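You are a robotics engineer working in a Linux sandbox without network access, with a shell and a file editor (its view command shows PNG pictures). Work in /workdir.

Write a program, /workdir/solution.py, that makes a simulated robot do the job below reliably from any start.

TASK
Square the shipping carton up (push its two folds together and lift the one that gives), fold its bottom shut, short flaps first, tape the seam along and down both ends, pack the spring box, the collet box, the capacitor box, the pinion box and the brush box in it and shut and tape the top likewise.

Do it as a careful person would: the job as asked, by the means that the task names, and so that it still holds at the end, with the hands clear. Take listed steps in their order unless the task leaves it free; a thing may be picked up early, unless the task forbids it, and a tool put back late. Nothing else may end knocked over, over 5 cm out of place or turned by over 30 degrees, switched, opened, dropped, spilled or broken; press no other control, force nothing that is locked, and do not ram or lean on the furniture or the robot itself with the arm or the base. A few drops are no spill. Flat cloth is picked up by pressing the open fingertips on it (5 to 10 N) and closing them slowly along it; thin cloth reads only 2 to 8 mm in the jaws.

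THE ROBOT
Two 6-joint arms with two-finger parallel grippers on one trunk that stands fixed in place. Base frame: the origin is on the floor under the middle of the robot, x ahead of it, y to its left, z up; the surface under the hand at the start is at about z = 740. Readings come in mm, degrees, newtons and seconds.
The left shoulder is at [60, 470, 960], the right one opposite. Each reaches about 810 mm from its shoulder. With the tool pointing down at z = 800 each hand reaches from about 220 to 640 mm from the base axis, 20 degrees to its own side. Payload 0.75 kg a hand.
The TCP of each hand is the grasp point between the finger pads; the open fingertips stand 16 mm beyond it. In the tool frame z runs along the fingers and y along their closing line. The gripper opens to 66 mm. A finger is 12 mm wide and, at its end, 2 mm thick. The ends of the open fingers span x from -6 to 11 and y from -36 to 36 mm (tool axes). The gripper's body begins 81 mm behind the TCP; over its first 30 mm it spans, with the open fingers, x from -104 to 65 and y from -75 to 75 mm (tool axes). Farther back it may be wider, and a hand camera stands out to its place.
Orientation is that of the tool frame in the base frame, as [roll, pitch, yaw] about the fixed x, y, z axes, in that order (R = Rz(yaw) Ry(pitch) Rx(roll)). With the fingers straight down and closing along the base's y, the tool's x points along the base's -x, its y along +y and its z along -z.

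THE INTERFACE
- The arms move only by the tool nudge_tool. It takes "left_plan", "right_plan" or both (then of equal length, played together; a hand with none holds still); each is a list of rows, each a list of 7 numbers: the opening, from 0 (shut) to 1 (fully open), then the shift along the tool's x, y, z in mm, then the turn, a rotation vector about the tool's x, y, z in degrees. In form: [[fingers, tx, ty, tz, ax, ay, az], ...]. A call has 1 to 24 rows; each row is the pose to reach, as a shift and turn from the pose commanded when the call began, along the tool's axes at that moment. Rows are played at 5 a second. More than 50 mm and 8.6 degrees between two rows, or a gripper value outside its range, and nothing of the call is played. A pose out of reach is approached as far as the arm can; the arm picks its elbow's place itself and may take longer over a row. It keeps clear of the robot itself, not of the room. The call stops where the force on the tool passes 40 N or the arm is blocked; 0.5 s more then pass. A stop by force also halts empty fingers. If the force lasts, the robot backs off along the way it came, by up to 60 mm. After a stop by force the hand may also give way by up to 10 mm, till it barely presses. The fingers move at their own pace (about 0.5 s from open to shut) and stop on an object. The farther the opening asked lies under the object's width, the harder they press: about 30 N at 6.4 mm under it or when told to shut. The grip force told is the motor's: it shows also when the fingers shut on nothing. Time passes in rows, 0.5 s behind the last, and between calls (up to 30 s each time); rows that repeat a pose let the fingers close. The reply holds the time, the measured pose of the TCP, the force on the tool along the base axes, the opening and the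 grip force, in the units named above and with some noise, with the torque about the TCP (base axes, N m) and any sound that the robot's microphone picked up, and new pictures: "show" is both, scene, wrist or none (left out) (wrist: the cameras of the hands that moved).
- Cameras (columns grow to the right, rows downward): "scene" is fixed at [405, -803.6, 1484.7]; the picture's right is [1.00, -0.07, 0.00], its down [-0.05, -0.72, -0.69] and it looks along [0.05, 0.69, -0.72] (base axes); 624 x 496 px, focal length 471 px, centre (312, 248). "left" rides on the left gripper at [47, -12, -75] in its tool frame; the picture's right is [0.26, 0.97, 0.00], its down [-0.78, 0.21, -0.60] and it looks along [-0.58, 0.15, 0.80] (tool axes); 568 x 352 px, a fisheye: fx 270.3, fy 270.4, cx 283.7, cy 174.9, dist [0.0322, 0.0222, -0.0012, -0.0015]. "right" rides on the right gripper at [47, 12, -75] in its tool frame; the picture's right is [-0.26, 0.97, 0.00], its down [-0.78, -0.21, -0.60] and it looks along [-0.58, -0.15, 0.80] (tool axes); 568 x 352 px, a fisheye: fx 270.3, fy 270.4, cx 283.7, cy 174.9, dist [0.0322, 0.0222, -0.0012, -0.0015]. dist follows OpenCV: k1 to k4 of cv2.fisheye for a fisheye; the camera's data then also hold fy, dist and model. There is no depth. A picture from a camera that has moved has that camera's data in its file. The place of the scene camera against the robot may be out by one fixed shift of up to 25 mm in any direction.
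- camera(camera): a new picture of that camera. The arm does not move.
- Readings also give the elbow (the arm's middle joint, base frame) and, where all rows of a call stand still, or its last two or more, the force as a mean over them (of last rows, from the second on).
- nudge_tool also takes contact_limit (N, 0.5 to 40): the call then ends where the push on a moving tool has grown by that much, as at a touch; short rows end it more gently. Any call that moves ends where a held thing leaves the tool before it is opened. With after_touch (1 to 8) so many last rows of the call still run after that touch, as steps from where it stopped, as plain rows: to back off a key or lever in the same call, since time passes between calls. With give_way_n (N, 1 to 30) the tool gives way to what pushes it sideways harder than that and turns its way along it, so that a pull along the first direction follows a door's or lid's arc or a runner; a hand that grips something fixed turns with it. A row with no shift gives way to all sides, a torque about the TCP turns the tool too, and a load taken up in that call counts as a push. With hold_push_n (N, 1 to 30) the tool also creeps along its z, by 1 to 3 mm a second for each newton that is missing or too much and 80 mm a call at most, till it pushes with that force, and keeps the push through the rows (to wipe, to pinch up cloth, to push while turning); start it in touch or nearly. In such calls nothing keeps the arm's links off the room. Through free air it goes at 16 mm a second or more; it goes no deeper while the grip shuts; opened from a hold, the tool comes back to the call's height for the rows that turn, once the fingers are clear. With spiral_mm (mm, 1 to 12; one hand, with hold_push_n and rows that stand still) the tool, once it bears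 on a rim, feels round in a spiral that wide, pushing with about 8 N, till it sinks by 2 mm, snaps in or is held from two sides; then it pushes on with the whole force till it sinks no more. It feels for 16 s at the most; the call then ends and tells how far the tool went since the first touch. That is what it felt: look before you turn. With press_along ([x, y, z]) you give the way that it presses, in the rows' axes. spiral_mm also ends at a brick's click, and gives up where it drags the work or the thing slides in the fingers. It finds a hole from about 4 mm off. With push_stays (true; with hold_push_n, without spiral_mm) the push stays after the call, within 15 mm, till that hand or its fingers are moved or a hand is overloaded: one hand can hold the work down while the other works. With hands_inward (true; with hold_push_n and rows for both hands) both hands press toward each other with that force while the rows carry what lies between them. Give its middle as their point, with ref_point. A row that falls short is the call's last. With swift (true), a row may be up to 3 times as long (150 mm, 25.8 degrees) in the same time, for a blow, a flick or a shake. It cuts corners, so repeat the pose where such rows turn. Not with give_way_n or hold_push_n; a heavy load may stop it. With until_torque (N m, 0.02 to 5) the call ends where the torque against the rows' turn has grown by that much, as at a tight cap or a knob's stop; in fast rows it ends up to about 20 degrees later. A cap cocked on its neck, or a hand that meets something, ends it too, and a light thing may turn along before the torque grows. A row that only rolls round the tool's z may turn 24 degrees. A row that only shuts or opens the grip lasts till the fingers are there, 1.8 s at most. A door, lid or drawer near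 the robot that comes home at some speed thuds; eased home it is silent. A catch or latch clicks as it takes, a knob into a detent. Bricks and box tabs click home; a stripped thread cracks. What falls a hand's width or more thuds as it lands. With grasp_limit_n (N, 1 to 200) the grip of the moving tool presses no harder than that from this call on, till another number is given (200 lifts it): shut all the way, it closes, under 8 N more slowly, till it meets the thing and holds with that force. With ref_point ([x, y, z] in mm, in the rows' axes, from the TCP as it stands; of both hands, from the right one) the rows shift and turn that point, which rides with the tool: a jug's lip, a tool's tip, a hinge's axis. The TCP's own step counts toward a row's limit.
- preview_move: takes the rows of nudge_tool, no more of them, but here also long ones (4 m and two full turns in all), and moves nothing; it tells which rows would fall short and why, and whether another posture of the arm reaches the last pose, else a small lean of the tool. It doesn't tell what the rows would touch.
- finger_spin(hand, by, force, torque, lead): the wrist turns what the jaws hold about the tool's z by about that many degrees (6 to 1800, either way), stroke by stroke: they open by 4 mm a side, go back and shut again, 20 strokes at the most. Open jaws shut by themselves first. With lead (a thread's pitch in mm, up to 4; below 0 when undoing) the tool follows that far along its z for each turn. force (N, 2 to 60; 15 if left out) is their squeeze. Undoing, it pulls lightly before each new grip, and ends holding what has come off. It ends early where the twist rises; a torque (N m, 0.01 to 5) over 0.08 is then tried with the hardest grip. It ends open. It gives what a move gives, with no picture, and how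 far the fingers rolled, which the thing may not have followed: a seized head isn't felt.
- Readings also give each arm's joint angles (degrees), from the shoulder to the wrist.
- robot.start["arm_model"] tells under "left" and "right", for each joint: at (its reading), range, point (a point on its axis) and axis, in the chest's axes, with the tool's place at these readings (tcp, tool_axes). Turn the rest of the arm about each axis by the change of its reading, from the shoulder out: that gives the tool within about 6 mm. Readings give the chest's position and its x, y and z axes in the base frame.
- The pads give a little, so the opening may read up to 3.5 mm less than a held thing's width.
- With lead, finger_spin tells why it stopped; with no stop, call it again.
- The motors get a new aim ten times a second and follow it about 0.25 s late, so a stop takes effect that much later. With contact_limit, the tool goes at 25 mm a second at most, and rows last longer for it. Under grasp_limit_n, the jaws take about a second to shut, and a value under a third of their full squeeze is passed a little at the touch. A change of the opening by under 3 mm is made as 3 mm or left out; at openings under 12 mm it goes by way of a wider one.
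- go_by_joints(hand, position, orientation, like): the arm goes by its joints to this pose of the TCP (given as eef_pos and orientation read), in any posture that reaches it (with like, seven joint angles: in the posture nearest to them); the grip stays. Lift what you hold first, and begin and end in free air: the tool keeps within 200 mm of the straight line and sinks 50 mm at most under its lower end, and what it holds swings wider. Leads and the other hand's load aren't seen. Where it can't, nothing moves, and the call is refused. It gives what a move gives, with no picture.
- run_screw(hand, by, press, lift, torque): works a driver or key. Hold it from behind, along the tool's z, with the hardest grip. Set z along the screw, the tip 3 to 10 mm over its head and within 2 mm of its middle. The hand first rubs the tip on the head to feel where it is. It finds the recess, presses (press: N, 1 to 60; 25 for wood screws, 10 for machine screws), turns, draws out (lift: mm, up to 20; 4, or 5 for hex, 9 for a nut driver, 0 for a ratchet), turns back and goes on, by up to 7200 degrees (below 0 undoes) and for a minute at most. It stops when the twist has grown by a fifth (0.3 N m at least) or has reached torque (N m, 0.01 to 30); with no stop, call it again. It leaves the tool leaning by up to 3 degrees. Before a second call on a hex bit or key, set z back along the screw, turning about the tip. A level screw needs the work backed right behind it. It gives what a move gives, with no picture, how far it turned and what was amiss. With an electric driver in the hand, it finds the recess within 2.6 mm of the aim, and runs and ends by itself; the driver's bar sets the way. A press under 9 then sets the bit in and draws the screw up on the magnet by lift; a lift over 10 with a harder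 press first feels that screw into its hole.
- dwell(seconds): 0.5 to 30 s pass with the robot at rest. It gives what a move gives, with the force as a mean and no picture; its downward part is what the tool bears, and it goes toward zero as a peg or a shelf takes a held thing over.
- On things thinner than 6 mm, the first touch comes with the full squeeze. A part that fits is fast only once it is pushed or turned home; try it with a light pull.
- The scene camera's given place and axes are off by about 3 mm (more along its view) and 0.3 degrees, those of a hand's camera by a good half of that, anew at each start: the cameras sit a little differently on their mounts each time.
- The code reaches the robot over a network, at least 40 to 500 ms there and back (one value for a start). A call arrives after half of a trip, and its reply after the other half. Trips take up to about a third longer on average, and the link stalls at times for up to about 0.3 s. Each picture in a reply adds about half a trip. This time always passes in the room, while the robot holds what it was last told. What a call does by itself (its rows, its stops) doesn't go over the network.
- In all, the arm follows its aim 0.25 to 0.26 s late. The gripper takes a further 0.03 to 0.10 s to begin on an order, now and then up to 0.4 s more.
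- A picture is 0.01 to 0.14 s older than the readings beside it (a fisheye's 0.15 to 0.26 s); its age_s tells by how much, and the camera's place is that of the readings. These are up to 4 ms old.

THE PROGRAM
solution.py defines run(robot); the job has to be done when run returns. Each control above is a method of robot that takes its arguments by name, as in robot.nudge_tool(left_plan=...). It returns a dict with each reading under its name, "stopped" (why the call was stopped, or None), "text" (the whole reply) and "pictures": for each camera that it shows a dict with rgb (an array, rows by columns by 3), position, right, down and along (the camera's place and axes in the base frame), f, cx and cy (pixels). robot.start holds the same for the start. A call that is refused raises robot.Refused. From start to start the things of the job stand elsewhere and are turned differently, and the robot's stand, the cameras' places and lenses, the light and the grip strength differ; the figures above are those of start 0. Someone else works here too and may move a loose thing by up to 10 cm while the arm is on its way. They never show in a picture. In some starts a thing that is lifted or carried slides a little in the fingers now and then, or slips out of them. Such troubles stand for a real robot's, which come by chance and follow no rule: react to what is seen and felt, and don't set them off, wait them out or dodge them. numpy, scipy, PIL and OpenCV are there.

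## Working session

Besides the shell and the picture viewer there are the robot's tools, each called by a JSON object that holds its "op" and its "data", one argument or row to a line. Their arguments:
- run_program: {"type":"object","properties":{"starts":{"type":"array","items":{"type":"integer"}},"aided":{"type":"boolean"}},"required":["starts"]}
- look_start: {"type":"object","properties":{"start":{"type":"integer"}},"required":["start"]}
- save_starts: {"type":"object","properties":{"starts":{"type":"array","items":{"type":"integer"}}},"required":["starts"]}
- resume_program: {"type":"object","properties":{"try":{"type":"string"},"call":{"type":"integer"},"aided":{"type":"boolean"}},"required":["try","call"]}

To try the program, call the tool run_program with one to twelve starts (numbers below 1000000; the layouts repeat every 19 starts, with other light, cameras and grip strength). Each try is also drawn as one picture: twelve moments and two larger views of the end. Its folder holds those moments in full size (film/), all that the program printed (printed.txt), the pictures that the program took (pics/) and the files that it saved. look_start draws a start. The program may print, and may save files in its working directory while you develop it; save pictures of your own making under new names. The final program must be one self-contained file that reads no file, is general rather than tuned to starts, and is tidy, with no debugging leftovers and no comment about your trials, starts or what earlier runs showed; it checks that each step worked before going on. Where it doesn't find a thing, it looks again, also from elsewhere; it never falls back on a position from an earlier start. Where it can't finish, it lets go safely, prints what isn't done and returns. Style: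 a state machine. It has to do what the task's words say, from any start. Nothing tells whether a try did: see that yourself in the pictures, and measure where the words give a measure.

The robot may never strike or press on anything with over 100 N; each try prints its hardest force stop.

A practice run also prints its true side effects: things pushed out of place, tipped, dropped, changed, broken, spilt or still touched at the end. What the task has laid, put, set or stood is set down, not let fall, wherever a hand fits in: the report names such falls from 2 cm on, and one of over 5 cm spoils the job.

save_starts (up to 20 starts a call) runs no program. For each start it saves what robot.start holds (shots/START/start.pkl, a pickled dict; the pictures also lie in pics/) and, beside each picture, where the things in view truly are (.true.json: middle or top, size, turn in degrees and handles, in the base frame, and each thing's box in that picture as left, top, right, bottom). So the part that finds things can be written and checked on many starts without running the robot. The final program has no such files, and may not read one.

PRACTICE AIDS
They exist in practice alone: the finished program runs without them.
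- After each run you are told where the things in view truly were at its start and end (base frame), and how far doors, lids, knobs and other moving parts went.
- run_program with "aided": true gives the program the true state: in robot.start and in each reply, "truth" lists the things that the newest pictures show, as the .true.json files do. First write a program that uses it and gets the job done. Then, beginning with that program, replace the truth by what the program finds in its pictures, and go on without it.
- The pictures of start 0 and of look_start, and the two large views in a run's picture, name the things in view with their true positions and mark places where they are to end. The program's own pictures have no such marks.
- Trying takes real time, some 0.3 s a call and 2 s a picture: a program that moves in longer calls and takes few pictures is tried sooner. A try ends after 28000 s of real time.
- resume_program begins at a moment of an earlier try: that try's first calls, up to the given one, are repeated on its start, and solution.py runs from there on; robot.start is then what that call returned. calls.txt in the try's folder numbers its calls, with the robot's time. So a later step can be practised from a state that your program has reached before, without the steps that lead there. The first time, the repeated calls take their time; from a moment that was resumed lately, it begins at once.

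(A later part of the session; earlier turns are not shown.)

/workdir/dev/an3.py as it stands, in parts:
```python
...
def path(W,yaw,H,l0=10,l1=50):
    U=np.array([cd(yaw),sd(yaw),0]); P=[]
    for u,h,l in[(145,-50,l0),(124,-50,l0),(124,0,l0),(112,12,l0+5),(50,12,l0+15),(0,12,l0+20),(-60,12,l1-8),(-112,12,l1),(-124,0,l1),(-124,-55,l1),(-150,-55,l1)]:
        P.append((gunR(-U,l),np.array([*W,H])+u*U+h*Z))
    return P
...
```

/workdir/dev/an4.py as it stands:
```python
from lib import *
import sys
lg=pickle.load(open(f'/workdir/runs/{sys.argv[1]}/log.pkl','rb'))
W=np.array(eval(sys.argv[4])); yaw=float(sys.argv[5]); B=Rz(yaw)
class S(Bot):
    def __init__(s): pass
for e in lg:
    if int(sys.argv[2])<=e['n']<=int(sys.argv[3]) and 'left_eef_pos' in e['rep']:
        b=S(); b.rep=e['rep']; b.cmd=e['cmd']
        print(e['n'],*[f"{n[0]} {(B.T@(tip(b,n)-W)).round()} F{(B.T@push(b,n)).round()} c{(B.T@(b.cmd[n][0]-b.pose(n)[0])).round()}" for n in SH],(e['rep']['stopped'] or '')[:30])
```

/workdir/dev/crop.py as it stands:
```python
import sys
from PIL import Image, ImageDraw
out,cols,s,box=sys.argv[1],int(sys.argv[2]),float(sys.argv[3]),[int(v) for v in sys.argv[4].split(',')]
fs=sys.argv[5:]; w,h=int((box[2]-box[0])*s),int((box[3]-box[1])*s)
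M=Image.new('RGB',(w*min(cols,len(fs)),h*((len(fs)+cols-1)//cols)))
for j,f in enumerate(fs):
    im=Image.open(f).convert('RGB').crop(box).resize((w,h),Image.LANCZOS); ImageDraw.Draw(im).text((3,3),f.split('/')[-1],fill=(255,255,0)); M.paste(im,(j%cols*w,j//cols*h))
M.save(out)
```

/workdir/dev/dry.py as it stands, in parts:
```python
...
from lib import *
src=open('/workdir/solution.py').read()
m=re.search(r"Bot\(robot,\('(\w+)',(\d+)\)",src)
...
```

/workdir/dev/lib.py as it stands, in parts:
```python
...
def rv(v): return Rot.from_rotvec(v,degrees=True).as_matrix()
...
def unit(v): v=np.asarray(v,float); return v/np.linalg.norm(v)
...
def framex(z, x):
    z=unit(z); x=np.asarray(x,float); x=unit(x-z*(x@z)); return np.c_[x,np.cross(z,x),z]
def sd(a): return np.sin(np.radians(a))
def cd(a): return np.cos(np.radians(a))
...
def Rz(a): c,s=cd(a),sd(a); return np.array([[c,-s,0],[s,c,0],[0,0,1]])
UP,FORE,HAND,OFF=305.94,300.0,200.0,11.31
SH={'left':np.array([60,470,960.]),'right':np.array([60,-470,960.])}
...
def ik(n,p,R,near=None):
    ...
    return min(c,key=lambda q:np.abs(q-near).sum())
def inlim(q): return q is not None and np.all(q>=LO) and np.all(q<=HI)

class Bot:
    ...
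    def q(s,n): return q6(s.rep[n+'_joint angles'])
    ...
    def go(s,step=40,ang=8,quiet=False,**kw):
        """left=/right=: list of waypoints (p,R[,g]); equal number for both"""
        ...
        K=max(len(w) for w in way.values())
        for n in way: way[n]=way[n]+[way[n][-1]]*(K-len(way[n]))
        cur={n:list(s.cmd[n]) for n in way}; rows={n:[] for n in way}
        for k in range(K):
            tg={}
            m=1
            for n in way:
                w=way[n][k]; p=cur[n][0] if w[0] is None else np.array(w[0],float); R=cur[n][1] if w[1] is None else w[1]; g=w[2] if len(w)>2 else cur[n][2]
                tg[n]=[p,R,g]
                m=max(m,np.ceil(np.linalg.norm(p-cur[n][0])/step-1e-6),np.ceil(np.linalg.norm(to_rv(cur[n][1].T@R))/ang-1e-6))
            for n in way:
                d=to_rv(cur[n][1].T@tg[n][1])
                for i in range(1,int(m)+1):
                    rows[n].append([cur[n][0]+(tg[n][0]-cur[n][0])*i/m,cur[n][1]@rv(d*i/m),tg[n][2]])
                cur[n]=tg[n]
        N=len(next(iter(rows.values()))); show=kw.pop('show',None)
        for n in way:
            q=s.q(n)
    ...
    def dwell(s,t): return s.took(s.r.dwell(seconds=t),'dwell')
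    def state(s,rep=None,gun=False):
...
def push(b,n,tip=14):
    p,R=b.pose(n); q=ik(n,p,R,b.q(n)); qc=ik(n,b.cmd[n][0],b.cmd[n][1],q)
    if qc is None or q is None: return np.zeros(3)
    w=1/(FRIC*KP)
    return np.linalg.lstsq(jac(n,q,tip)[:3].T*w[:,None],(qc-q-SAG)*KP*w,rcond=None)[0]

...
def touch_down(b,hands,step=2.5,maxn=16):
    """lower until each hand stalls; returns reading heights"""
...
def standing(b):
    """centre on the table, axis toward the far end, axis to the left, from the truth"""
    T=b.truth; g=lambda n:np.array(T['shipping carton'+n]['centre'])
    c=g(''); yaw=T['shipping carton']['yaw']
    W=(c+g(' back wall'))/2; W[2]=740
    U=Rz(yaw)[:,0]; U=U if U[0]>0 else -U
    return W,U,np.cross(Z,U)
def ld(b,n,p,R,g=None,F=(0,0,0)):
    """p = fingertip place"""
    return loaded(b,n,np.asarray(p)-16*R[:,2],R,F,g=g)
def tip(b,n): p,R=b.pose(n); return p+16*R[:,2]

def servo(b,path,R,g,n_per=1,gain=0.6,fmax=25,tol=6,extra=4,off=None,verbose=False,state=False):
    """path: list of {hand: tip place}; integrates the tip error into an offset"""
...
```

{"op": "resume_program", "data": {
  "try": "runs/030_start18",
  "call": 124,
  "aided": true
}}

```text
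start 18: the program crashed; ended at 187 s after 9 calls; force stops 0; side effects: none; picture: runs/047_start18/film.png
truly, at the start (base frame, mm): shipping carton middle [463.0, -45.0, 742.0], turned -90.0 degrees; spring box middle [440.0, 269.0, 753.0], turned -82.0 degrees; shipping carton inside top [421.0, -45.0, 818.0], turned -90.0 degrees; collet box middle [370.0, 283.0, 755.0], turned -106.0 degrees; capacitor box middle [462.0, 148.0, 756.0], turned -169.0 degrees; pinion box middle [515.0, 281.0, 758.0], turned -7.0 degrees; brush box middle [593.0, 277.0, 752.0], turned 98.0 degrees; shipping carton front bottom flap middle [377.0, -44.0, 742.0], turned to 0.0 degrees (shut 90.0, open 0.0); shipping carton back bottom flap middle [376.0, -194.0, 751.0], turned to 0.0 degrees (shut 90.0, open 0.0); shipping carton left bottom flap middle [381.0, -9.0, 748.0], turned to 0.0 degrees (shut 90.0, open 0.0); shipping carton right bottom flap middle [380.0, -229.0, 744.0], turned to -0.0 degrees (shut 90.0, open 0.0); shipping carton left wall middle [463.0, -10.0, 748.0], turned to 2.0 degrees (shut 90.0, open 0.0); shipping carton back wall middle [462.0, -195.0, 751.0], turned to 178.0 degrees (shut 90.0, open 0.0); shipping carton right wall middle [462.0, -230.0, 744.0], turned to 2.0 degrees (shut 90.0, open 0.0); shipping carton front top flap middle [550.0, -45.0, 742.0], turned to 0.0 degrees (shut 90.0, open 0.0); shipping carton left top flap middle [546.0, -10.0, 748.0], turned to 0.0 degrees (shut 90.0, open 0.0)
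truly, at the end (base frame, mm): shipping carton middle [457.0, -57.0, 864.0], turned 170.0 degrees; spring box middle [440.0, 269.0, 753.0], turned -82.0 degrees; collet box middle [370.0, 283.0, 755.0], turned -106.0 degrees; capacitor box middle [466.0, 166.0, 756.0], turned 173.0 degrees; pinion box middle [515.0, 281.0, 758.0], turned -7.0 degrees; brush box middle [593.0, 277.0, 752.0], turned 98.0 degrees; shipping carton back bottom flap middle [410.0, -203.0, 950.0], turned to 1.1 degrees (shut 90.0, open 0.0); shipping carton right bottom flap middle [324.0, -111.0, 946.0], turned to 0.7 degrees (shut 90.0, open 0.0); shipping carton back wall middle [410.0, -203.0, 864.0], turned to 98.1 degrees (shut 90.0, open 0.0); shipping carton front bottom flap middle [457.0, -57.0, 950.0], turned to 0.1 degrees (shut 90.0, open 0.0); shipping carton right wall middle [324.0, -111.0, 864.0], turned to 81.9 degrees (shut 90.0, open 0.0); shipping carton left bottom flap middle [544.0, -150.0, 946.0], turned to 0.1 degrees (shut 90.0, open 0.0); shipping carton left wall middle [544.0, -150.0, 864.0], turned to 81.9 degrees (shut 90.0, open 0.0); shipping carton back top flap middle [410.0, -204.0, 778.0], turned to -0.4 degrees (shut 90.0, open 0.0); shipping carton right top flap middle [324.0, -110.0, 782.0], turned to -0.0 degrees (shut 90.0, open 0.0); shipping carton front top flap middle [457.0, -57.0, 778.0], turned to 0.4 degrees (shut 90.0, open 0.0)
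truly, parts that move: shipping carton front bottom flap turns from 90 (shut) to 0 (open) degrees: 0 at the start, -0.1 to 0.3 on the way, 0.1 at the end; shipping carton back bottom flap turns from 90 (shut) to 0 (open) degrees: 0 at the start, 0 to 9.1 on the way, 1.1 at the end; shipping carton left bottom flap turns from 90 (shut) to 0 (open) degrees: 0 at the start, 0 to 0.1 on the way, 0.1 at the end; shipping carton right bottom flap turns from 90 (shut) to 0 (open) degrees: -0 at the start, -0 to 0.7 on the way, 0.7 at the end; shipping carton left wall turns from 90 (shut) to 0 (open) degrees: 2 at the start, 2 to 110.9 on the way, 81.9 at the end; shipping carton back wall turns from 90 (shut) to 0 (open) degrees: 178 at the start, 45 to 178 on the way, 98.1 at the end; shipping carton right wall turns from 90 (shut) to 0 (open) degrees: 2 at the start, 2 to 135 on the way, 81.9 at the end; shipping carton front top flap turns from 90 (shut) to 0 (open) degrees: 0 at the start, 0 to 1.3 on the way, 0.4 at the end
   z {'right': array([923.5, 921.5, 919.9, 918.5, 916.6, 916.5])} # 130
#133 C457,-57,864 y170 t90 w82 sB0/1 lB0/1 sT-/-0 lT-/-0
[ 433.5 -130.   740. ] [ 1.  -0.2 -0. ]
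Traceback (most recent call last):
  File "solution.py", line 15, in run
    b.go(quiet=True,**{n:ld(b,n,T(n,-25,130),R[n],0) for n in S})
                         ~~^^^^^^^^^^^^^^^^^^^^^^^^^
  File "/workdir/dev/lib.py", line 245, in ld
    return loaded(b,n,np.asarray(p)-16*R[:,2],R,F,g=g)
  File "/workdir/dev/lib.py", line 153, in loaded
    q=ik(n,p,R,b.q(n)); dq=jac(n,q,tip)[:3].T@np.asarray(F,float)/KP
                           ~~~^^^^^^^^^
  File "/workdir/dev/lib.py", line 149, in jac
    p,R,P,A=fk(n,q,True); p=p+tip*R[:,2]
            ~~^^^^^^^^^^
  File "/workdir/dev/lib.py", line 27, in fk
    q=np.asarray(q)*SG[n]
      ~~~~~~~~~~~~~^~~~~~
TypeError: unsupported operand type(s) for *: 'NoneType' and 'float'
```

```bash
cd /workdir; cat > solution.py <<'E'
import sys; sys.path.insert(0,'/workdir/dev')
from lib import *
def run(robot):
    b=Bot(robot,('047_start18',133))
    W,U,L=standing(b)
    H=168.5; S={'left':-1,'right':1}
    RR=lambda k:{'left':framex(-Z+U*0.35-L*k,L),'right':framex(-Z-U*0.15+L*k,-L)}
    T=lambda n,d,h,l=0: W+S[n]*(U*(110-d)+l*L)+(H+h)*Z
    R=RR(0.9)
    b.go(quiet=True,**{n:ld(b,n,T(n,-25,120),R[n],0) for n in S})
    b.go(quiet=True,**{n:ld(b,n,T(n,-25,60),R[n],0) for n in S}); b.state()
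    arc=lambda a,r=56,o=5,l=0:{n:T(n,r*sd(a)-o*cd(a),r*cd(a)+o*sd(a),l) for n in S}
    off=servo(b,[arc(a) for a in (0,12,24,36)],R,0,verbose=True,state=True)
    for a,k,l,r in((48,.75,0,56),(60,.6,4,56),(75,.48,8,56),(90,.38,12,54),(105,.33,14,52),(120,.3,15,52),(132,.3,15,52),(140,.3,15,52),(148,.3,15,52)):
        R=RR(k); off=servo(b,[arc(a,r,5,l)],R,0,off=off,verbose=True,state=True,fmax=18,extra=3)
    b.dwell(15); b.state()
    b.go(quiet=True,step=8,**{n:ld(b,n,T(n,42,5,12),R[n]) for n in S})
    b.go(quiet=True,**{n:ld(b,n,T(n,30,110),RR(0.8)[n]) for n in S}); b.state()
    print(standing(b))
E
python3 dev/dry.py
```

```text
dry ok
```

{"op": "resume_program", "data": {
  "try": "runs/047_start18",
  "call": 133,
  "aided": true
}}

```text
start 18: the program crashed; ended at 222 s after 31 calls; force stops 0; side effects: sp carton back bottom is still touched; sp carton right bottom is still touched; sp carton left bottom is still touched; picture: runs/048_start18/film.png
truly, at the start (base frame, mm): shipping carton middle [463.0, -45.0, 742.0], turned -90.0 degrees; spring box middle [440.0, 269.0, 753.0], turned -82.0 degrees; shipping carton inside top [421.0, -45.0, 818.0], turned -90.0 degrees; collet box middle [370.0, 283.0, 755.0], turned -106.0 degrees; capacitor box middle [462.0, 148.0, 756.0], turned -169.0 degrees; pinion box middle [515.0, 281.0, 758.0], turned -7.0 degrees; brush box middle [593.0, 277.0, 752.0], turned 98.0 degrees; shipping carton front bottom flap middle [377.0, -44.0, 742.0], turned to 0.0 degrees (shut 90.0, open 0.0); shipping carton back bottom flap middle [376.0, -194.0, 751.0], turned to 0.0 degrees (shut 90.0, open 0.0); shipping carton left bottom flap middle [381.0, -9.0, 748.0], turned to 0.0 degrees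 (shut 90.0, open 0.0); shipping carton right bottom flap middle [380.0, -229.0, 744.0], turned to -0.0 degrees (shut 90.0, open 0.0); shipping carton left wall middle [463.0, -10.0, 748.0], turned to 2.0 degrees (shut 90.0, open 0.0); shipping carton back wall middle [462.0, -195.0, 751.0], turned to 178.0 degrees (shut 90.0, open 0.0); shipping carton right wall middle [462.0, -230.0, 744.0], turned to 2.0 degrees (shut 90.0, open 0.0); shipping carton front top flap middle [550.0, -45.0, 742.0], turned to 0.0 degrees (shut 90.0, open 0.0); shipping carton left top flap middle [546.0, -10.0, 748.0], turned to 0.0 degrees (shut 90.0, open 0.0)
truly, at the end (base frame, mm): shipping carton middle [518.0, -56.0, 864.0], turned 172.0 degrees; spring box middle [440.0, 269.0, 753.0], turned -82.0 degrees; shipping carton inside top [507.0, -132.0, 906.0], turned 172.0 degrees; collet box middle [370.0, 283.0, 755.0], turned -106.0 degrees; capacitor box middle [466.0, 166.0, 756.0], turned 173.0 degrees; shipping carton right bottom flap middle [392.0, -116.0, 946.0], turned to 12.3 degrees (shut 90.0, open 0.0); shipping carton right wall middle [384.0, -113.0, 864.0], turned to 80.7 degrees (shut 90.0, open 0.0); shipping carton back bottom flap middle [472.0, -203.0, 950.0], turned to 0.6 degrees (shut 90.0, open 0.0); shipping carton front bottom flap middle [518.0, -55.0, 950.0], turned to -1.3 degrees (shut 90.0, open 0.0); shipping carton back wall middle [472.0, -203.0, 864.0], turned to 99.3 degrees (shut 90.0, open 0.0); shipping carton left bottom flap middle [594.0, -142.0, 944.0], turned to 19.3 degrees (shut 90.0, open 0.0); shipping carton left wall middle [606.0, -146.0, 864.0], turned to 80.7 degrees (shut 90.0, open 0.0); shipping carton right top flap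 middle [384.0, -113.0, 782.0], turned to -0.0 degrees (shut 90.0, open 0.0); shipping carton back top flap middle [472.0, -203.0, 778.0], turned to 0.4 degrees (shut 90.0, open 0.0); shipping carton front top flap middle [518.0, -57.0, 778.0], turned to 1.3 degrees (shut 90.0, open 0.0); shipping carton left top flap middle [606.0, -146.0, 782.0], turned to 0.0 degrees (shut 90.0, open 0.0)
truly, parts that move: shipping carton front bottom flap turns from 90 (shut) to 0 (open) degrees: 0 at the start, -4 to 0.1 on the way, -1.3 at the end; shipping carton back bottom flap turns from 90 (shut) to 0 (open) degrees: 0 at the start, -2.5 to 1.1 on the way, 0.6 at the end; shipping carton left bottom flap turns from 90 (shut) to 0 (open) degrees: 0 at the start, 0 to 48.9 on the way, 19.3 at the end; shipping carton right bottom flap turns from 90 (shut) to 0 (open) degrees: -0 at the start, -0 to 34.8 on the way, 12.3 at the end; shipping carton left wall turns from 90 (shut) to 0 (open) degrees: 2 at the start, 2 to 84.6 on the way, 80.7 at the end; shipping carton back wall turns from 90 (shut) to 0 (open) degrees: 178 at the start, 95.4 to 178 on the way, 99.3 at the end; shipping carton right wall turns from 90 (shut) to 0 (open) degrees: 2 at the start, 2 to 84.6 on the way, 80.7 at the end; shipping carton front top flap turns from 90 (shut) to 0 (open) degrees: 0 at the start, 0 to 2.6 on the way, 1.3 at the end
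#136 C457,-57,864 y170 t90 w82 sB0/1 lB0/1 sT0/-0 lT-/-0
0 2 [-2  0 -1] F[ 1 -1  1] [ 0 -1 -5] F[-2  0  6] #140 C459,-58,864 y170 t90 w79 sB2/1 lB0/1 sT0/-0 lT-/-0
1 2 [-5 -3  0] F[4 0 1] [ 3 -3  0] F[-2  2  4] #144 C470,-65,864 y169 t90 w73 sB8/6 lB0/1 sT0/-0 lT-/-0
2 3 [-4 -3  1] F[7 2 0] [ 2 -1  0] F[-5  5  3] #149 C471,-64,864 y168 t90 w76 sB25/20 lB-4/-2 sT0/-0 lT2/1
3 3 [  5   3 -10] F[-3  5  9] [-4  3  1] F[ 0 -1  2] #154 C516,-67,864 y168 t90 w84 sB19/12 lB-1/-2 sT0/-0 lT-/1
0 2 [ 2 -1  6] F[ 1 -3 -1] [2 0 2] F[ 1  2 -1] #158 C516,-67,864 y168 t90 w84 sB19/12 lB-1/-2 sT-/-0 lT1/1
0 0 [ 0  2 -3] F[0 0 0] [-2  0 -2] F[0 1 1] #160 C516,-67,864 y168 t90 w84 sB19/12 lB-1/-2 sT-/-0 lT1/1
0 0 [-1  0 -2] F[-1  2  1] [-1 -1  0] F[ 0  1 -1] #162 C516,-67,864 y168 t90 w84 sB19/12 lB-1/-1 sT0/-0 lT1/1
0 0 [-1 -1  0] F[0 0 1] [ 1 -1  1] F[-2  0 -1] #164 C518,-56,864 y172 t90 w81 sB19/12 lB-1/1 sT0/-0 lT1/0
Traceback (most recent call last):
  File "solution.py", line 15, in run
    R=RR(k); off=servo(b,[arc(a,r,5,l)],R,0,off=off,verbose=True,state=True,fmax=18,extra=3)
                 ~~~~~^^^^^^^^^^^^^^^^^^^^^^^^^^^^^^^^^^^^^^^^^^^^^^^^^^^^^^^^^^^^^^^^^^^^^^
  File "/workdir/dev/lib.py", line 253, in servo
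    b.go(quiet=True,step=6,**{n:ld(b,n,T[n]+off[n],R[n],g) for n in T})
                                ~~^^^^^^^^^^^^^^^^^^^^^^^^
  File "/workdir/dev/lib.py", line 245, in ld
    return loaded(b,n,np.asarray(p)-16*R[:,2],R,F,g=g)
  File "/workdir/dev/lib.py", line 153, in loaded
    q=ik(n,p,R,b.q(n)); dq=jac(n,q,tip)[:3].T@np.asarray(F,float)/KP
                           ~~~^^^^^^^^^
  File "/workdir/dev/lib.py", line 149, in jac
    p,R,P,A=fk(n,q,True); p=p+tip*R[:,2]
            ~~^^^^^^^^^^
  File "/workdir/dev/lib.py", line 27, in fk
    q=np.asarray(q)*SG[n]
      ~~~~~~~~~~~~~^~~~~~
TypeError: unsupported operand type(s) for *: 'NoneType' and 'int'
```

```bash
cd /workdir
cat > solution.py <<'E'
import sys; sys.path.insert(0,'/workdir/dev')
from lib import *
def run(robot):
    b=Bot(robot,('030_start18',124))
    p,R=b.cmd['right'][:2]; R2=Rz(120)@R
    b.go(quiet=True,step=15,ang=5,right=[(p+45*Z,None),([450,-190,p[2]+45],Rz(60)@R),([522,-200,p[2]+45],R2),([522,-200,p[2]+22],None)])
    touch_down(b,['right'],step=4)
    b.go(quiet=True,right=[(None,None,0.3),(None,None,0.4),(None,None,0.4)])
    b.go(quiet=True,step=15,right=(b.cmd['right'][0]+130*Z,None)); b.state()
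    W,U,L=standing(b)
    if U[1]<0: U=-U
    print(W,U)
    H=168.5; S={'left':1,'right':-1}
    RR=lambda a:{n:framex(-Z*cd(a)-s*U*sd(a),-Z) for n,s in S.items()}
    T=lambda n,d,h: W+S[n]*U*(110-d)+(H+h)*Z
    R=RR(50)
    b.go(quiet=True,right=(T('right',-60,170),None))
    b.go(quiet=True,**{n:ld(b,n,T(n,-50,120),R[n],1) for n in S})
    b.go(quiet=True,**{n:ld(b,n,T(n,-25,56),R[n],1) for n in S}); b.state()
    arc=lambda a,r=54,o=6:{n:T(n,r*sd(a)-o*cd(a),r*cd(a)+o*sd(a)) for n in S}
    off=servo(b,[arc(a) for a in (0,12,24,36,48,60,75,90)],R,1,verbose=True,state=True)
    for a,k in((105,42),(120,34),(132,30),(142,30),(152,30)):
        R=RR(k); off=servo(b,[arc(a)],R,0.7,off=off,verbose=True,state=True,fmax=20,extra=3,tol=4)
    b.dwell(15); b.state()
    b.go(quiet=True,step=8,**{n:ld(b,n,T(n,45,10),R[n]) for n in S})
    b.go(quiet=True,**{n:ld(b,n,T(n,-20,120),R[n]) for n in S}); b.state()
    print(standing(b))
E
python3 dev/dry.py
```

```text
DRY FAIL RuntimeError('out of reach right [ 551.3 -196.2 1018.9] None') [(17, "b.go(quiet=True,right=(T('right',-60,170),None))")]
```

{"op": "resume_program", "data": {
  "try": "runs/030_start18",
  "call": 124,
  "aided": true
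}}

```text
start 18: the program crashed; ended at 187 s after 6 calls; force stops 0; side effects: none; picture: runs/049_start18/film.png
truly, at the start (base frame, mm): shipping carton middle [463.0, -45.0, 742.0], turned -90.0 degrees; spring box middle [440.0, 269.0, 753.0], turned -82.0 degrees; shipping carton inside top [421.0, -45.0, 818.0], turned -90.0 degrees; collet box middle [370.0, 283.0, 755.0], turned -106.0 degrees; capacitor box middle [462.0, 148.0, 756.0], turned -169.0 degrees; pinion box middle [515.0, 281.0, 758.0], turned -7.0 degrees; brush box middle [593.0, 277.0, 752.0], turned 98.0 degrees; shipping carton front bottom flap middle [377.0, -44.0, 742.0], turned to 0.0 degrees (shut 90.0, open 0.0); shipping carton back bottom flap middle [376.0, -194.0, 751.0], turned to 0.0 degrees (shut 90.0, open 0.0); shipping carton left bottom flap middle [381.0, -9.0, 748.0], turned to 0.0 degrees (shut 90.0, open 0.0); shipping carton right bottom flap middle [380.0, -229.0, 744.0], turned to -0.0 degrees (shut 90.0, open 0.0); shipping carton left wall middle [463.0, -10.0, 748.0], turned to 2.0 degrees (shut 90.0, open 0.0); shipping carton back wall middle [462.0, -195.0, 751.0], turned to 178.0 degrees (shut 90.0, open 0.0); shipping carton right wall middle [462.0, -230.0, 744.0], turned to 2.0 degrees (shut 90.0, open 0.0); shipping carton front top flap middle [550.0, -45.0, 742.0], turned to 0.0 degrees (shut 90.0, open 0.0); shipping carton left top flap middle [546.0, -10.0, 748.0], turned to 0.0 degrees (shut 90.0, open 0.0)
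truly, at the end (base frame, mm): shipping carton middle [361.0, -131.0, 864.0], turned -87.0 degrees; spring box middle [440.0, 269.0, 753.0], turned -82.0 degrees; shipping carton inside top [438.0, -126.0, 906.0], turned -87.0 degrees; collet box middle [370.0, 283.0, 755.0], turned -106.0 degrees; capacitor box middle [466.0, 166.0, 756.0], turned 173.0 degrees; shipping carton back bottom flap middle [514.0, -144.0, 950.0], turned to 1.1 degrees (shut 90.0, open 0.0); shipping carton back wall middle [514.0, -144.0, 864.0], turned to 98.3 degrees (shut 90.0, open 0.0); shipping carton right bottom flap middle [444.0, -249.0, 946.0], turned to 0.6 degrees (shut 90.0, open 0.0); shipping carton right wall middle [444.0, -249.0, 864.0], turned to 81.7 degrees (shut 90.0, open 0.0); shipping carton back top flap middle [514.0, -144.0, 778.0], turned to 0.9 degrees (shut 90.0, open 0.0); shipping carton right top flap middle [444.0, -249.0, 782.0], turned to -0.0 degrees (shut 90.0, open 0.0); shipping carton front bottom flap middle [361.0, -131.0, 950.0], turned to 0.1 degrees (shut 90.0, open 0.0); shipping carton left bottom flap middle [432.0, -26.0, 946.0], turned to 0.1 degrees (shut 90.0, open 0.0); shipping carton left wall middle [432.0, -26.0, 864.0], turned to 81.7 degrees (shut 90.0, open 0.0); shipping carton front top flap middle [362.0, -131.0, 778.0], turned to 0.5 degrees (shut 90.0, open 0.0); shipping carton left top flap middle [432.0, -26.0, 782.0], turned to 0.0 degrees (shut 90.0, open 0.0)
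truly, parts that move: shipping carton front bottom flap turns from 90 (shut) to 0 (open) degrees: 0 at the start, 0 to 0.1 on the way, 0.1 at the end; shipping carton back bottom flap turns from 90 (shut) to 0 (open) degrees: 0 at the start, 0 to 1.1 on the way, 1.1 at the end; shipping carton left bottom flap turns from 90 (shut) to 0 (open) degrees: 0 at the start, 0 to 0.1 on the way, 0.1 at the end; shipping carton right bottom flap turns from 90 (shut) to 0 (open) degrees: -0 at the start, -0 to 0.7 on the way, 0.6 at the end; shipping carton left wall turns from 90 (shut) to 0 (open) degrees: 2 at the start, 2 to 82.3 on the way, 81.7 at the end; shipping carton back wall turns from 90 (shut) to 0 (open) degrees: 178 at the start, 97.7 to 178 on the way, 98.3 at the end; shipping carton right wall turns from 90 (shut) to 0 (open) degrees: 2 at the start, 2 to 82.3 on the way, 81.7 at the end; shipping carton front top flap turns from 90 (shut) to 0 (open) degrees: 0 at the start, 0 to 1.3 on the way, 0.5 at the end
   z {'right': array([924.2, 921.7, 919.1, 918.3])} # 129
Traceback (most recent call last):
  File "solution.py", line 9, in run
    b.go(quiet=True,step=15,right=(b.cmd['right'][0]+130*Z,None)); b.state()
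    ~~~~^^^^^^^^^^^^^^^^^^^^^^^^^^^^^^^^^^^^^^^^^^^^^^^^^^^^^^^^^
  File "/workdir/dev/lib.py", line 104, in go
    if not inlim(q2): raise RuntimeError(f'out of reach {n} {p} {q2}')
                      ^^^^^^^^^^^^^^^^^^^^^^^^^^^^^^^^^^^^^^^^^^^^^^^^
RuntimeError: out of reach right [ 522. -200. 1051.] None
```

```bash
cd /workdir; python3 - <<'E'
s=open('/workdir/dev/lib.py').read()
s=s.replace('''def inlim(q):''','''def fit(n,p,R,lim=598):
    """leans the tool toward the shoulder till the wrist is within reach"""
    p=np.asarray(p,float); ax=np.cross(R[:,2],unit(p-SH[n]))
    for a in range(60):
        R2=rv(unit(ax)*a)@R if a else R
        if np.linalg.norm(p-HAND*R2[:,2]-SH[n])<=lim: return R2
    return R
def inlim(q):''')
s=s.replace('''                tg[n]=[p,R,g]\n''','''                R=fit(n,p,R,602); tg[n]=[p,R,g]\n''')
s=s.replace('''    q=ik(n,p,R,b.q(n)); dq=jac''','''    R=fit(n,p,R); q=ik(n,p,R,b.q(n)); dq=jac''')
open('/workdir/dev/lib.py','w').write(s)
s=open('/workdir/solution.py').read()
a=s.index("    p,R=b.cmd"); e=s.index("    b.go(quiet=True,step=15,right=(b.cmd['right'][0]+130")
s=s[:a]+s[e:]
s=s.replace("'030_start18',124","'049_start18',130")
open('/workdir/solution.py','w').write(s)
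E
python3 dev/dry.py
```

```text
dry ok
```

{"op": "resume_program", "data": {
  "try": "runs/049_start18",
  "call": 130,
  "aided": true
}}

```text
start 18: the program ran to its end; ended at 271 s after 53 calls; force stops 3, the hardest at 44 N; side effects: none; picture: runs/050_start18/film.png
truly, at the start (base frame, mm): shipping carton middle [463.0, -45.0, 742.0], turned -90.0 degrees; spring box middle [440.0, 269.0, 753.0], turned -82.0 degrees; shipping carton inside top [421.0, -45.0, 818.0], turned -90.0 degrees; collet box middle [370.0, 283.0, 755.0], turned -106.0 degrees; capacitor box middle [462.0, 148.0, 756.0], turned -169.0 degrees; pinion box middle [515.0, 281.0, 758.0], turned -7.0 degrees; brush box middle [593.0, 277.0, 752.0], turned 98.0 degrees; shipping carton front bottom flap middle [377.0, -44.0, 742.0], turned to 0.0 degrees (shut 90.0, open 0.0); shipping carton back bottom flap middle [376.0, -194.0, 751.0], turned to 0.0 degrees (shut 90.0, open 0.0); shipping carton left bottom flap middle [381.0, -9.0, 748.0], turned to 0.0 degrees (shut 90.0, open 0.0); shipping carton right bottom flap middle [380.0, -229.0, 744.0], turned to -0.0 degrees (shut 90.0, open 0.0); shipping carton left wall middle [463.0, -10.0, 748.0], turned to 2.0 degrees (shut 90.0, open 0.0); shipping carton back wall middle [462.0, -195.0, 751.0], turned to 178.0 degrees (shut 90.0, open 0.0); shipping carton right wall middle [462.0, -230.0, 744.0], turned to 2.0 degrees (shut 90.0, open 0.0); shipping carton front top flap middle [550.0, -45.0, 742.0], turned to 0.0 degrees (shut 90.0, open 0.0); shipping carton left top flap middle [546.0, -10.0, 748.0], turned to 0.0 degrees (shut 90.0, open 0.0)
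truly, at the end (base frame, mm): shipping carton middle [353.0, -198.0, 864.0], turned -4.0 degrees; spring box middle [440.0, 269.0, 753.0], turned -82.0 degrees; collet box middle [370.0, 283.0, 755.0], turned -106.0 degrees; capacitor box middle [466.0, 166.0, 756.0], turned 173.0 degrees; shipping carton back bottom flap middle [441.0, -73.0, 950.0], turned to -0.7 degrees (shut 90.0, open 0.0); shipping carton front bottom flap middle [353.0, -197.0, 950.0], turned to 1.4 degrees (shut 90.0, open 0.0); shipping carton right bottom flap middle [508.0, -143.0, 946.0], turned to 0.8 degrees (shut 90.0, open 0.0); shipping carton back wall middle [441.0, -73.0, 864.0], turned to 122.3 degrees (shut 90.0, open 0.0); shipping carton left bottom flap middle [286.0, -128.0, 946.0], turned to 0.5 degrees (shut 90.0, open 0.0); shipping carton right wall middle [508.0, -144.0, 864.0], turned to 57.7 degrees (shut 90.0, open 0.0); shipping carton left wall middle [286.0, -128.0, 864.0], turned to 57.7 degrees (shut 90.0, open 0.0); shipping carton back top flap middle [441.0, -73.0, 778.0], turned to 0.0 degrees (shut 90.0, open 0.0); shipping carton front top flap middle [353.0, -198.0, 778.0], turned to 0.5 degrees (shut 90.0, open 0.0); shipping carton right top flap middle [508.0, -144.0, 782.0], turned to -0.0 degrees (shut 90.0, open 0.0); shipping carton left top flap middle [286.0, -128.0, 782.0], turned to 0.0 degrees (shut 90.0, open 0.0); red tape gun middle [617.0, -394.0, 769.0], turned -11.0 degrees
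truly, parts that move: shipping carton front bottom flap turns from 90 (shut) to 0 (open) degrees: 0 at the start, -1.2 to 1.5 on the way, 1.4 at the end; shipping carton back bottom flap turns from 90 (shut) to 0 (open) degrees: 0 at the start, -4.1 to 1.1 on the way, -0.7 at the end; shipping carton left bottom flap turns from 90 (shut) to 0 (open) degrees: 0 at the start, 0 to 3.7 on the way, 0.5 at the end; shipping carton right bottom flap turns from 90 (shut) to 0 (open) degrees: -0 at the start, -0 to 6.6 on the way, 0.8 at the end; shipping carton left wall turns from 90 (shut) to 0 (open) degrees: 2 at the start, 2 to 82.3 on the way, 57.7 at the end; shipping carton back wall turns from 90 (shut) to 0 (open) degrees: 178 at the start, 97.7 to 178 on the way, 122.3 at the end; shipping carton right wall turns from 90 (shut) to 0 (open) degrees: 2 at the start, 2 to 82.3 on the way, 57.7 at the end; shipping carton front top flap turns from 90 (shut) to 0 (open) degrees: 0 at the start, -6 to 1.3 on the way, 0.5 at the end
0] F[ 1 -3  0] [0 0 1] F[ 1  4 -1] #145 C332,-148,864 y-43 t90 w48 sB4/3 lB-0/0 sT0/-0 lT-/-
4 0 [ 0 -1  3] F[ 2 -4 -1] [ 3 -3  1] F[ 0  5 -1] #147 C341,-156,864 y-33 t90 w44 sB2/2 lB-0/0 sT-/-0 lT-/-0
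5 2 [ 0 -1 -3] F[ 2 -4 -1] [1 2 1] F[ 0  3 -5] #151 C375,-180,864 y-15 t90 w46 sB1/1 lB-0/0 sT-/- lT-0/-1
6 0 [-1  3 -4] F[ 2 -5 -1] [ 0 -1 -1] F[ 0  4 -4] #153 C373,-178,864 y-14 t90 w44 sB1/1 lB-0/0 sT-/- lT-1/-1
7 3 [ 1 -4 10] F[  2  -4 -10] [0 0 0] F[ 1  5 -5] #158 C372,-178,864 y-12 t90 w39 sB1/1 lB-0/0 sT-/- lT-0/-3
0 2 [-3 -5 22] F[  7  -8 -25] [ 5  6 12] F[  1   4 -20] #162 C367,-164,863 y-15 t90 w34 sB1/4 lB-1/-2 sT-/- lT-6/-2
0 2 [ 3  7 -9] F[-1 -1  1] [ 3  3 25] F[ -1  -1 -30] #166 C365,-171,864 y-15 t90 w42 sB1/6 lB1/-2 sT0/- lT-/-0
#167 t=229.7 l at [431.9 -61.6 887.7] d=[0. 0. 0.] r=[0. 0. 0.] F=[-10.   11.7  -2.3] op=46.7 stopped in row 2 (right hand): the force on the tool passed its limit at 44 N (the readings are from after the
#167 t=229.7 r at [ 443.9 -208.6  924.2] d=[0. 0. 0.] r=[0. 0. 0.] F=[-1.2  1.1  0.1] op=45.9 stopped in row 2 (right hand): the force on the tool passed its limit at 44 N (the readings are from after the
#168 t=232.9 l at [438.  -66.1 899. ] d=[0. 0. 0.] r=[0. 0. 0.] F=[ 6.4 -8.   2.2] op=46.7 stopped in row 12 (right hand): the force on the tool passed its limit at 42 N (the readings are from after th
#168 t=232.9 r at [ 444.3 -207.4  922.9] d=[0. 0. 0.] r=[0. 0. 0.] F=[-0.7  1.6  1.5] op=45.9 stopped in row 12 (right hand): the force on the tool passed its limit at 42 N (the readings are from after th
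#169 t=236.4 l at [435.5 -65.3 892.8] d=[0. 0. 0.] r=[0. 0. 0.] F=[ 6.5 -7.7  1.1] op=46.7 stopped in row 14 (right hand): the force on the tool passed its limit at 40 N (the readings are from after th
#169 t=236.4 r at [ 451.6 -213.9  912.8] d=[0. 0. 0.] r=[0. 0. 0.] F=[-0.6 -1.3 -4.6] op=45.9 stopped in row 14 (right hand): the force on the tool passed its limit at 40 N (the readings are from after th
0 2 [ 2 -2  2] F[ 1 -2 -4] [13 -1 23] F[ 1  1 -4] #170 C367,-191,864 y-6 t90 w48 sB1/1 lB0/-1 sT-/- lT-1/1
0 2 [-3 -2 -1] F[0 1 2] [-16 -11 -28] F[ 0  1 -9] #174 C345,-188,864 y-16 t90 w55 sB-/1 lB2/-1 sT-/-0 lT0/0
0 2 [-1 -1  1] F[1 0 0] [-2  1 -1] F[ 0 -2 -7] #178 C356,-190,864 y-12 t90 w57 sB-/1 lB1/-1 sT-/-0 lT0/0
#180 C356,-190,864 y-12 t90 w57 sB-/1 lB1/-1 sT-/-0 lT0/0
#183 C353,-198,864 y-4 t90 w58 sB0/1 lB1/-1 sT0/-0 lT0/0
(array([ 397. , -135.5,  740. ]), array([ 1. , -0.1,  0. ]), array([ 0.1,  1. , -0. ]))
```

```bash
cd /workdir; head -8 runs/050_start18/printed.txt | cut -c1-150; tail -14 runs/033_start18/printed.txt | cut -c1-170
```

```text
#132 C361,-131,864 y-87 t90 w82 sB0/1 lB0/1 sT-/-0 lT-/1
[ 437.5 -137.5  740. ] [-0.1  1.  -0. ]
#136 C361,-131,864 y-87 t90 w82 sB0/1 lB0/1 sT0/-0 lT-/-
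0 0 [ 0  4 -3] F[ 2 -4 -1] [ 3 -3  3] F[2 3 0] #138 C361,-131,864 y-87 t90 w82 sB0/1 lB0/1 sT0/-0 lT0/-
1 1 [ 1  1 -1] F[ 1 -3  0] [ 1 -1 -1] F[1 3 1] #141 C365,-143,864 y-69 t90 w71 sB4/5 lB0/1 sT0/-0 lT0/-
2 0 [-2 -1  0] F[ 1 -4  0] [0 0 1] F[1 4 0] #143 C345,-147,864 y-53 t90 w57 sB4/3 lB0/1 sT0/-0 lT-/-
3 0 [-1 -1  0] F[ 1 -3  0] [0 0 1] F[ 1  4 -1] #145 C332,-148,864 y-43 t90 w48 sB4/3 lB-0/0 sT0/-0 lT-/-
4 0 [ 0 -1  3] F[ 2 -4 -1] [ 3 -3  1] F[ 0  5 -1] #147 C341,-156,864 y-33 t90 w44 sB2/2 lB-0/0 sT-/-0 lT-/-0
[396. -48. 740.] [ 0.1  1.  -0. ] [ 1.  -0.1  0. ]
#136 C[321.0, -32.0, 864.0] yaw-94.0 tilt90 LBF=0 RBF=1 LW=82 RW=82 BBF=1 FBF=0 BW=98 LTF=0 RTF=-0 BTF=1 
0 62 [ 0.6  5.3 -2.5] [ 0.2 -5.4 -2.3] #138 C[321.0, -33.0, 864.0] yaw-94.0 tilt90 LBF=2 RBF=1 LW=82 RW=82 BBF=1 FBF=0 BW=98 LTF=0 RTF=-0 BTF=1 FTF=0 
12 60 [ 5.  10.  -2.4] [ 2.4 -8.7 -1.5] #140 C[324.0, -31.0, 864.0] yaw-95.0 tilt90 LBF=9 RBF=9 LW=82 RW=82 BBF=1 FBF=0 BW=98 LTF=0 RTF=-0 BTF=2 FTF=0 
25 55 [ 9.1 12.8 -1.2] [  5.3 -11.9   0.1] #142 C[326.0, -31.0, 864.0] yaw-95.0 tilt90 LBF=20 RBF=20 LW=82 RW=82 BBF=-0 FBF=-0 BW=98 LTF=0 RTF=-0 BTF=3 FTF=0 
38 42 [10.1 12.7  2.4] [  7.  -10.6   3.8] #144 C[326.0, -31.0, 864.0] yaw-95.0 tilt90 LBF=37 RBF=37 BBF=-3 LW=82 RW=82 FBF=-3 BW=98 LTF=0 RTF=-0 BTF=3 
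48 22 [11.9  8.7  9.3] [ 6.9 -6.5  8.2] #146 C[326.0, -35.0, 864.0] yaw-96.0 tilt90 LBF=59 RBF=61 BBF=-5 LW=85 RW=85 FBF=-4 BW=95 LTF=0 RTF=-0 BTF=2 
50 0 [13.1  4.3 14.6] [ 6.  -0.2 12.3] #148 C[327.0, -37.0, 864.0] yaw-96.0 tilt90 RBF=82 LBF=80 LW=87 RW=87 BBF=-2 FBF=-2 BW=93 RTF=-0 LTF=0 
45 -20 [ 8.2 -1.  13.6] [2.2 4.6 9.7] #150 C[323.0, -37.0, 864.0] yaw-96.0 tilt90 RBF=107 LBF=105 RW=87 LW=87 BBF=-2 BW=93 FBF=-3 RTF=-0 LTF=0 
40 -30 [ 6.  -4.5 14.9] [0.6 6.7 9.2] #152 C[321.0, -37.0, 864.0] yaw-96.0 tilt90 RBF=119 LBF=115 RW=87 LW=87 BW=93 BBF=-2 FBF=-4 RTF=-0 LTF=0 
35 -38 [ 4.2 -6.5 14.6] [-0.1  8.8 10.1] #154 C[319.0, -37.0, 864.0] yaw-95.0 tilt90 RBF=127 LBF=125 RW=87 LW=87 BW=93 BBF=-2 RTF=-0 LTF=0 FBF=-3 
28 -42 [  2.8 -11.8  15.3] [ 0.1 16.6 14.6] #156 C[318.0, -37.0, 864.0] yaw-95.0 tilt90 RBF=127 LBF=128 LW=87 RW=87 BW=93 BBF=-2 LTF=0 RTF=-0 FBF=-3 
#158 C[311.0, -36.0, 864.0] yaw-94.0 tilt90 LBF=104 RBF=96 LW=87 RW=87 BBF=-1 BW=93 FBF=-2 LTF=0 RTF=-0 
#160 C[311.0, -35.0, 864.0] yaw-94.0 tilt90 LBF=73 RBF=73 BBF=-1 FBF=-1 LW=88 RW=88 BW=92 LTF=0 RTF=-0 
```

```bash
cd /workdir; ls runs/050_start18/pics | grep png | head -5; python3 dev/crop.py view/a.png 4 1.5 170,120,470,420 runs/050_start18/pics/13[68]_scene.png runs/050_start18/pics/14[13]_scene.png; cd dev; python3 an4.py 050_start18 135 143 "[437.5,-137.5,908.5]" 93
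```

```text
160_scene.png
164_scene.png
166_scene.png
169_scene.png
171_scene.png
135 l [137.  -1.  60.] F[-4. -2. -2.] c[-3. -0.  6.] r [-139.   -3.   60.] F[ 3. -3. -1.] c[4. 1. 3.] 
137 l [120.  -0.  51.] F[-4. -1. -1.] c[-6. -1. 13.] r [-119.   -3.   57.] F[ 2. -2. -0.] c[4. 1. 4.] 
139 l [109.  -4.  52.] F[-3. -0. -0.] c[-8.  3. 14.] r [-109.   -3.   55.] F[ 4. -2. -1.] c[7. 2. 4.] 
140 l [105.  -1.  53.] F[-3. -0.  0.] c[-7.  3. 14.] r [-105.   -1.   53.] F[ 3. -1.  1.] c[6. 2. 6.] 
142 l [93.  2. 52.] F[-4. -1. -0.] c[-6.  0. 14.] r [-94.   0.  53.] F[ 4. -2. -0.] c[6. 2. 5.] Traceback (most recent call last):
  File "/workdir/dev/crop.py", line 7, in <module>
    im=Image.open(f).convert('RGB').crop(box).resize((w,h),Image.LANCZOS); ImageDraw.Draw(im).text((3,3),f.split('/')[-1],fill=(255,255,0)); M.paste(im,(j%cols*w,j//cols*h))
       ~~~~~~~~~~^^^
    fp = builtins.open(filename, "rb")
FileNotFoundError: [Errno 2] No such file or directory: 'runs/050_start18/pics/13[68]_scene.png'
```

View /workdir/view/a.png

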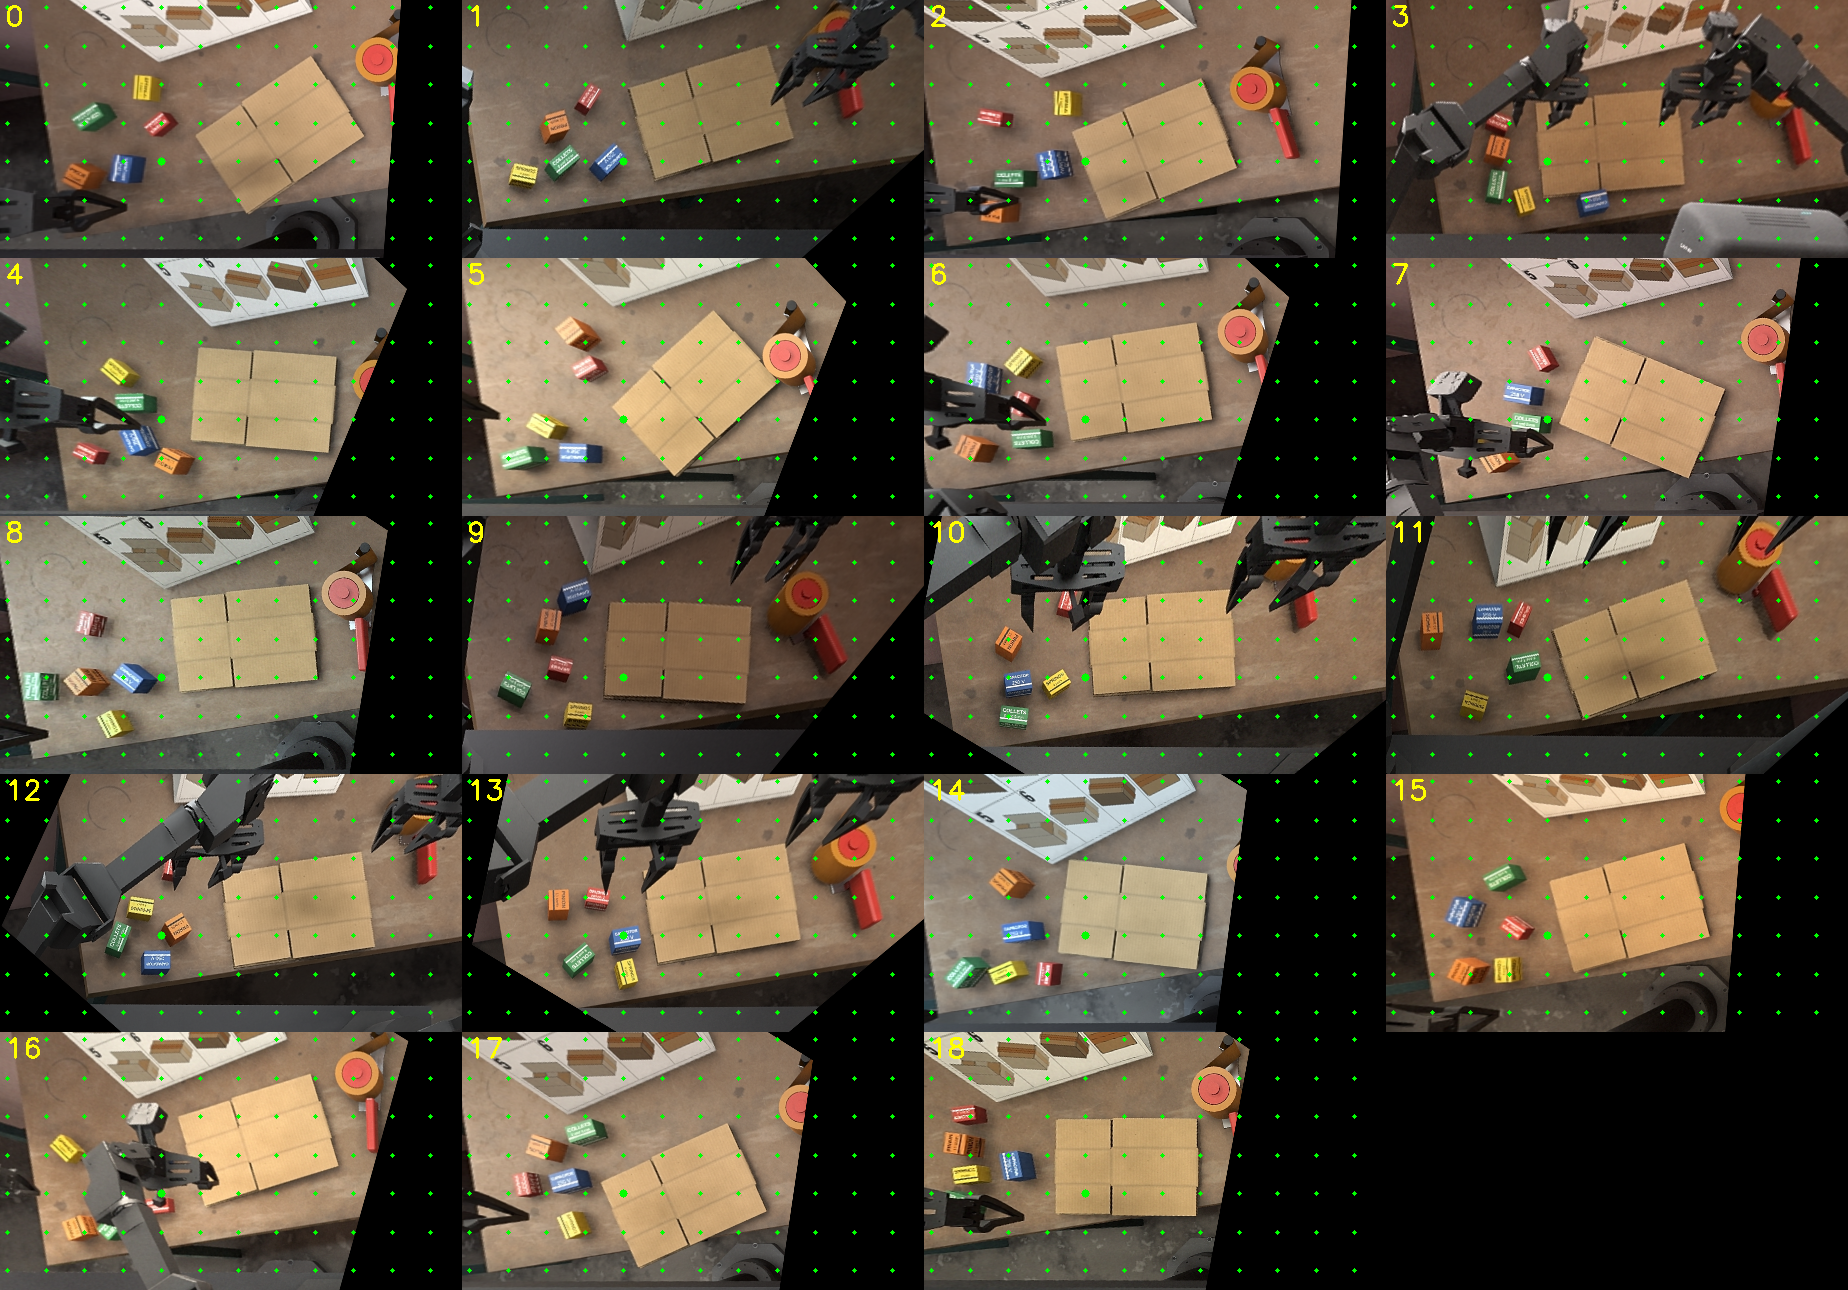

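```bash
cd /workdir; cat > solution.py <<'E'
import sys; sys.path.insert(0,'/workdir/dev')
from lib import *
def run(robot):
    b=Bot(robot)
    n='right'; A=unit([1,0.7,0])
    for lean,g,f in ((0,0,8),(50,1,8),(50,0,8),(-25,1,8)):
        c=np.array(b.truth['shipping carton']['centre']); P=c+[0,-100,10]
        R=framex(-Z*cd(lean)+A*sd(lean),-A)
        b.go(quiet=True,right=ld(b,n,P+60*Z,R,g))
        b.go(quiet=True,step=10,right=ld(b,n,P,R,g,-f*Z)); b.state()
        t0=tip(b,n)
        b.go(quiet=True,step=5,right=ld(b,n,P+[0,-35,0],R,g,-f*Z)); print(lean,g,tip(b,n)-t0,push(b,n),end=' '); b.state()
        b.go(quiet=True,step=5,right=ld(b,n,P+[0,15,0],R,g,-f*Z)); print(lean,g,tip(b,n)-t0,push(b,n),end=' '); b.state()
        b.go(quiet=True,right=ld(b,n,P+60*Z,R,g))
E
python3 dev/dry.py 18
```

```text
DRY FAIL KeyError('shipping carton') [(7, "c=np.array(b.truth['shipping carton']['centre']); P=c+[0,-100,10]")]
```

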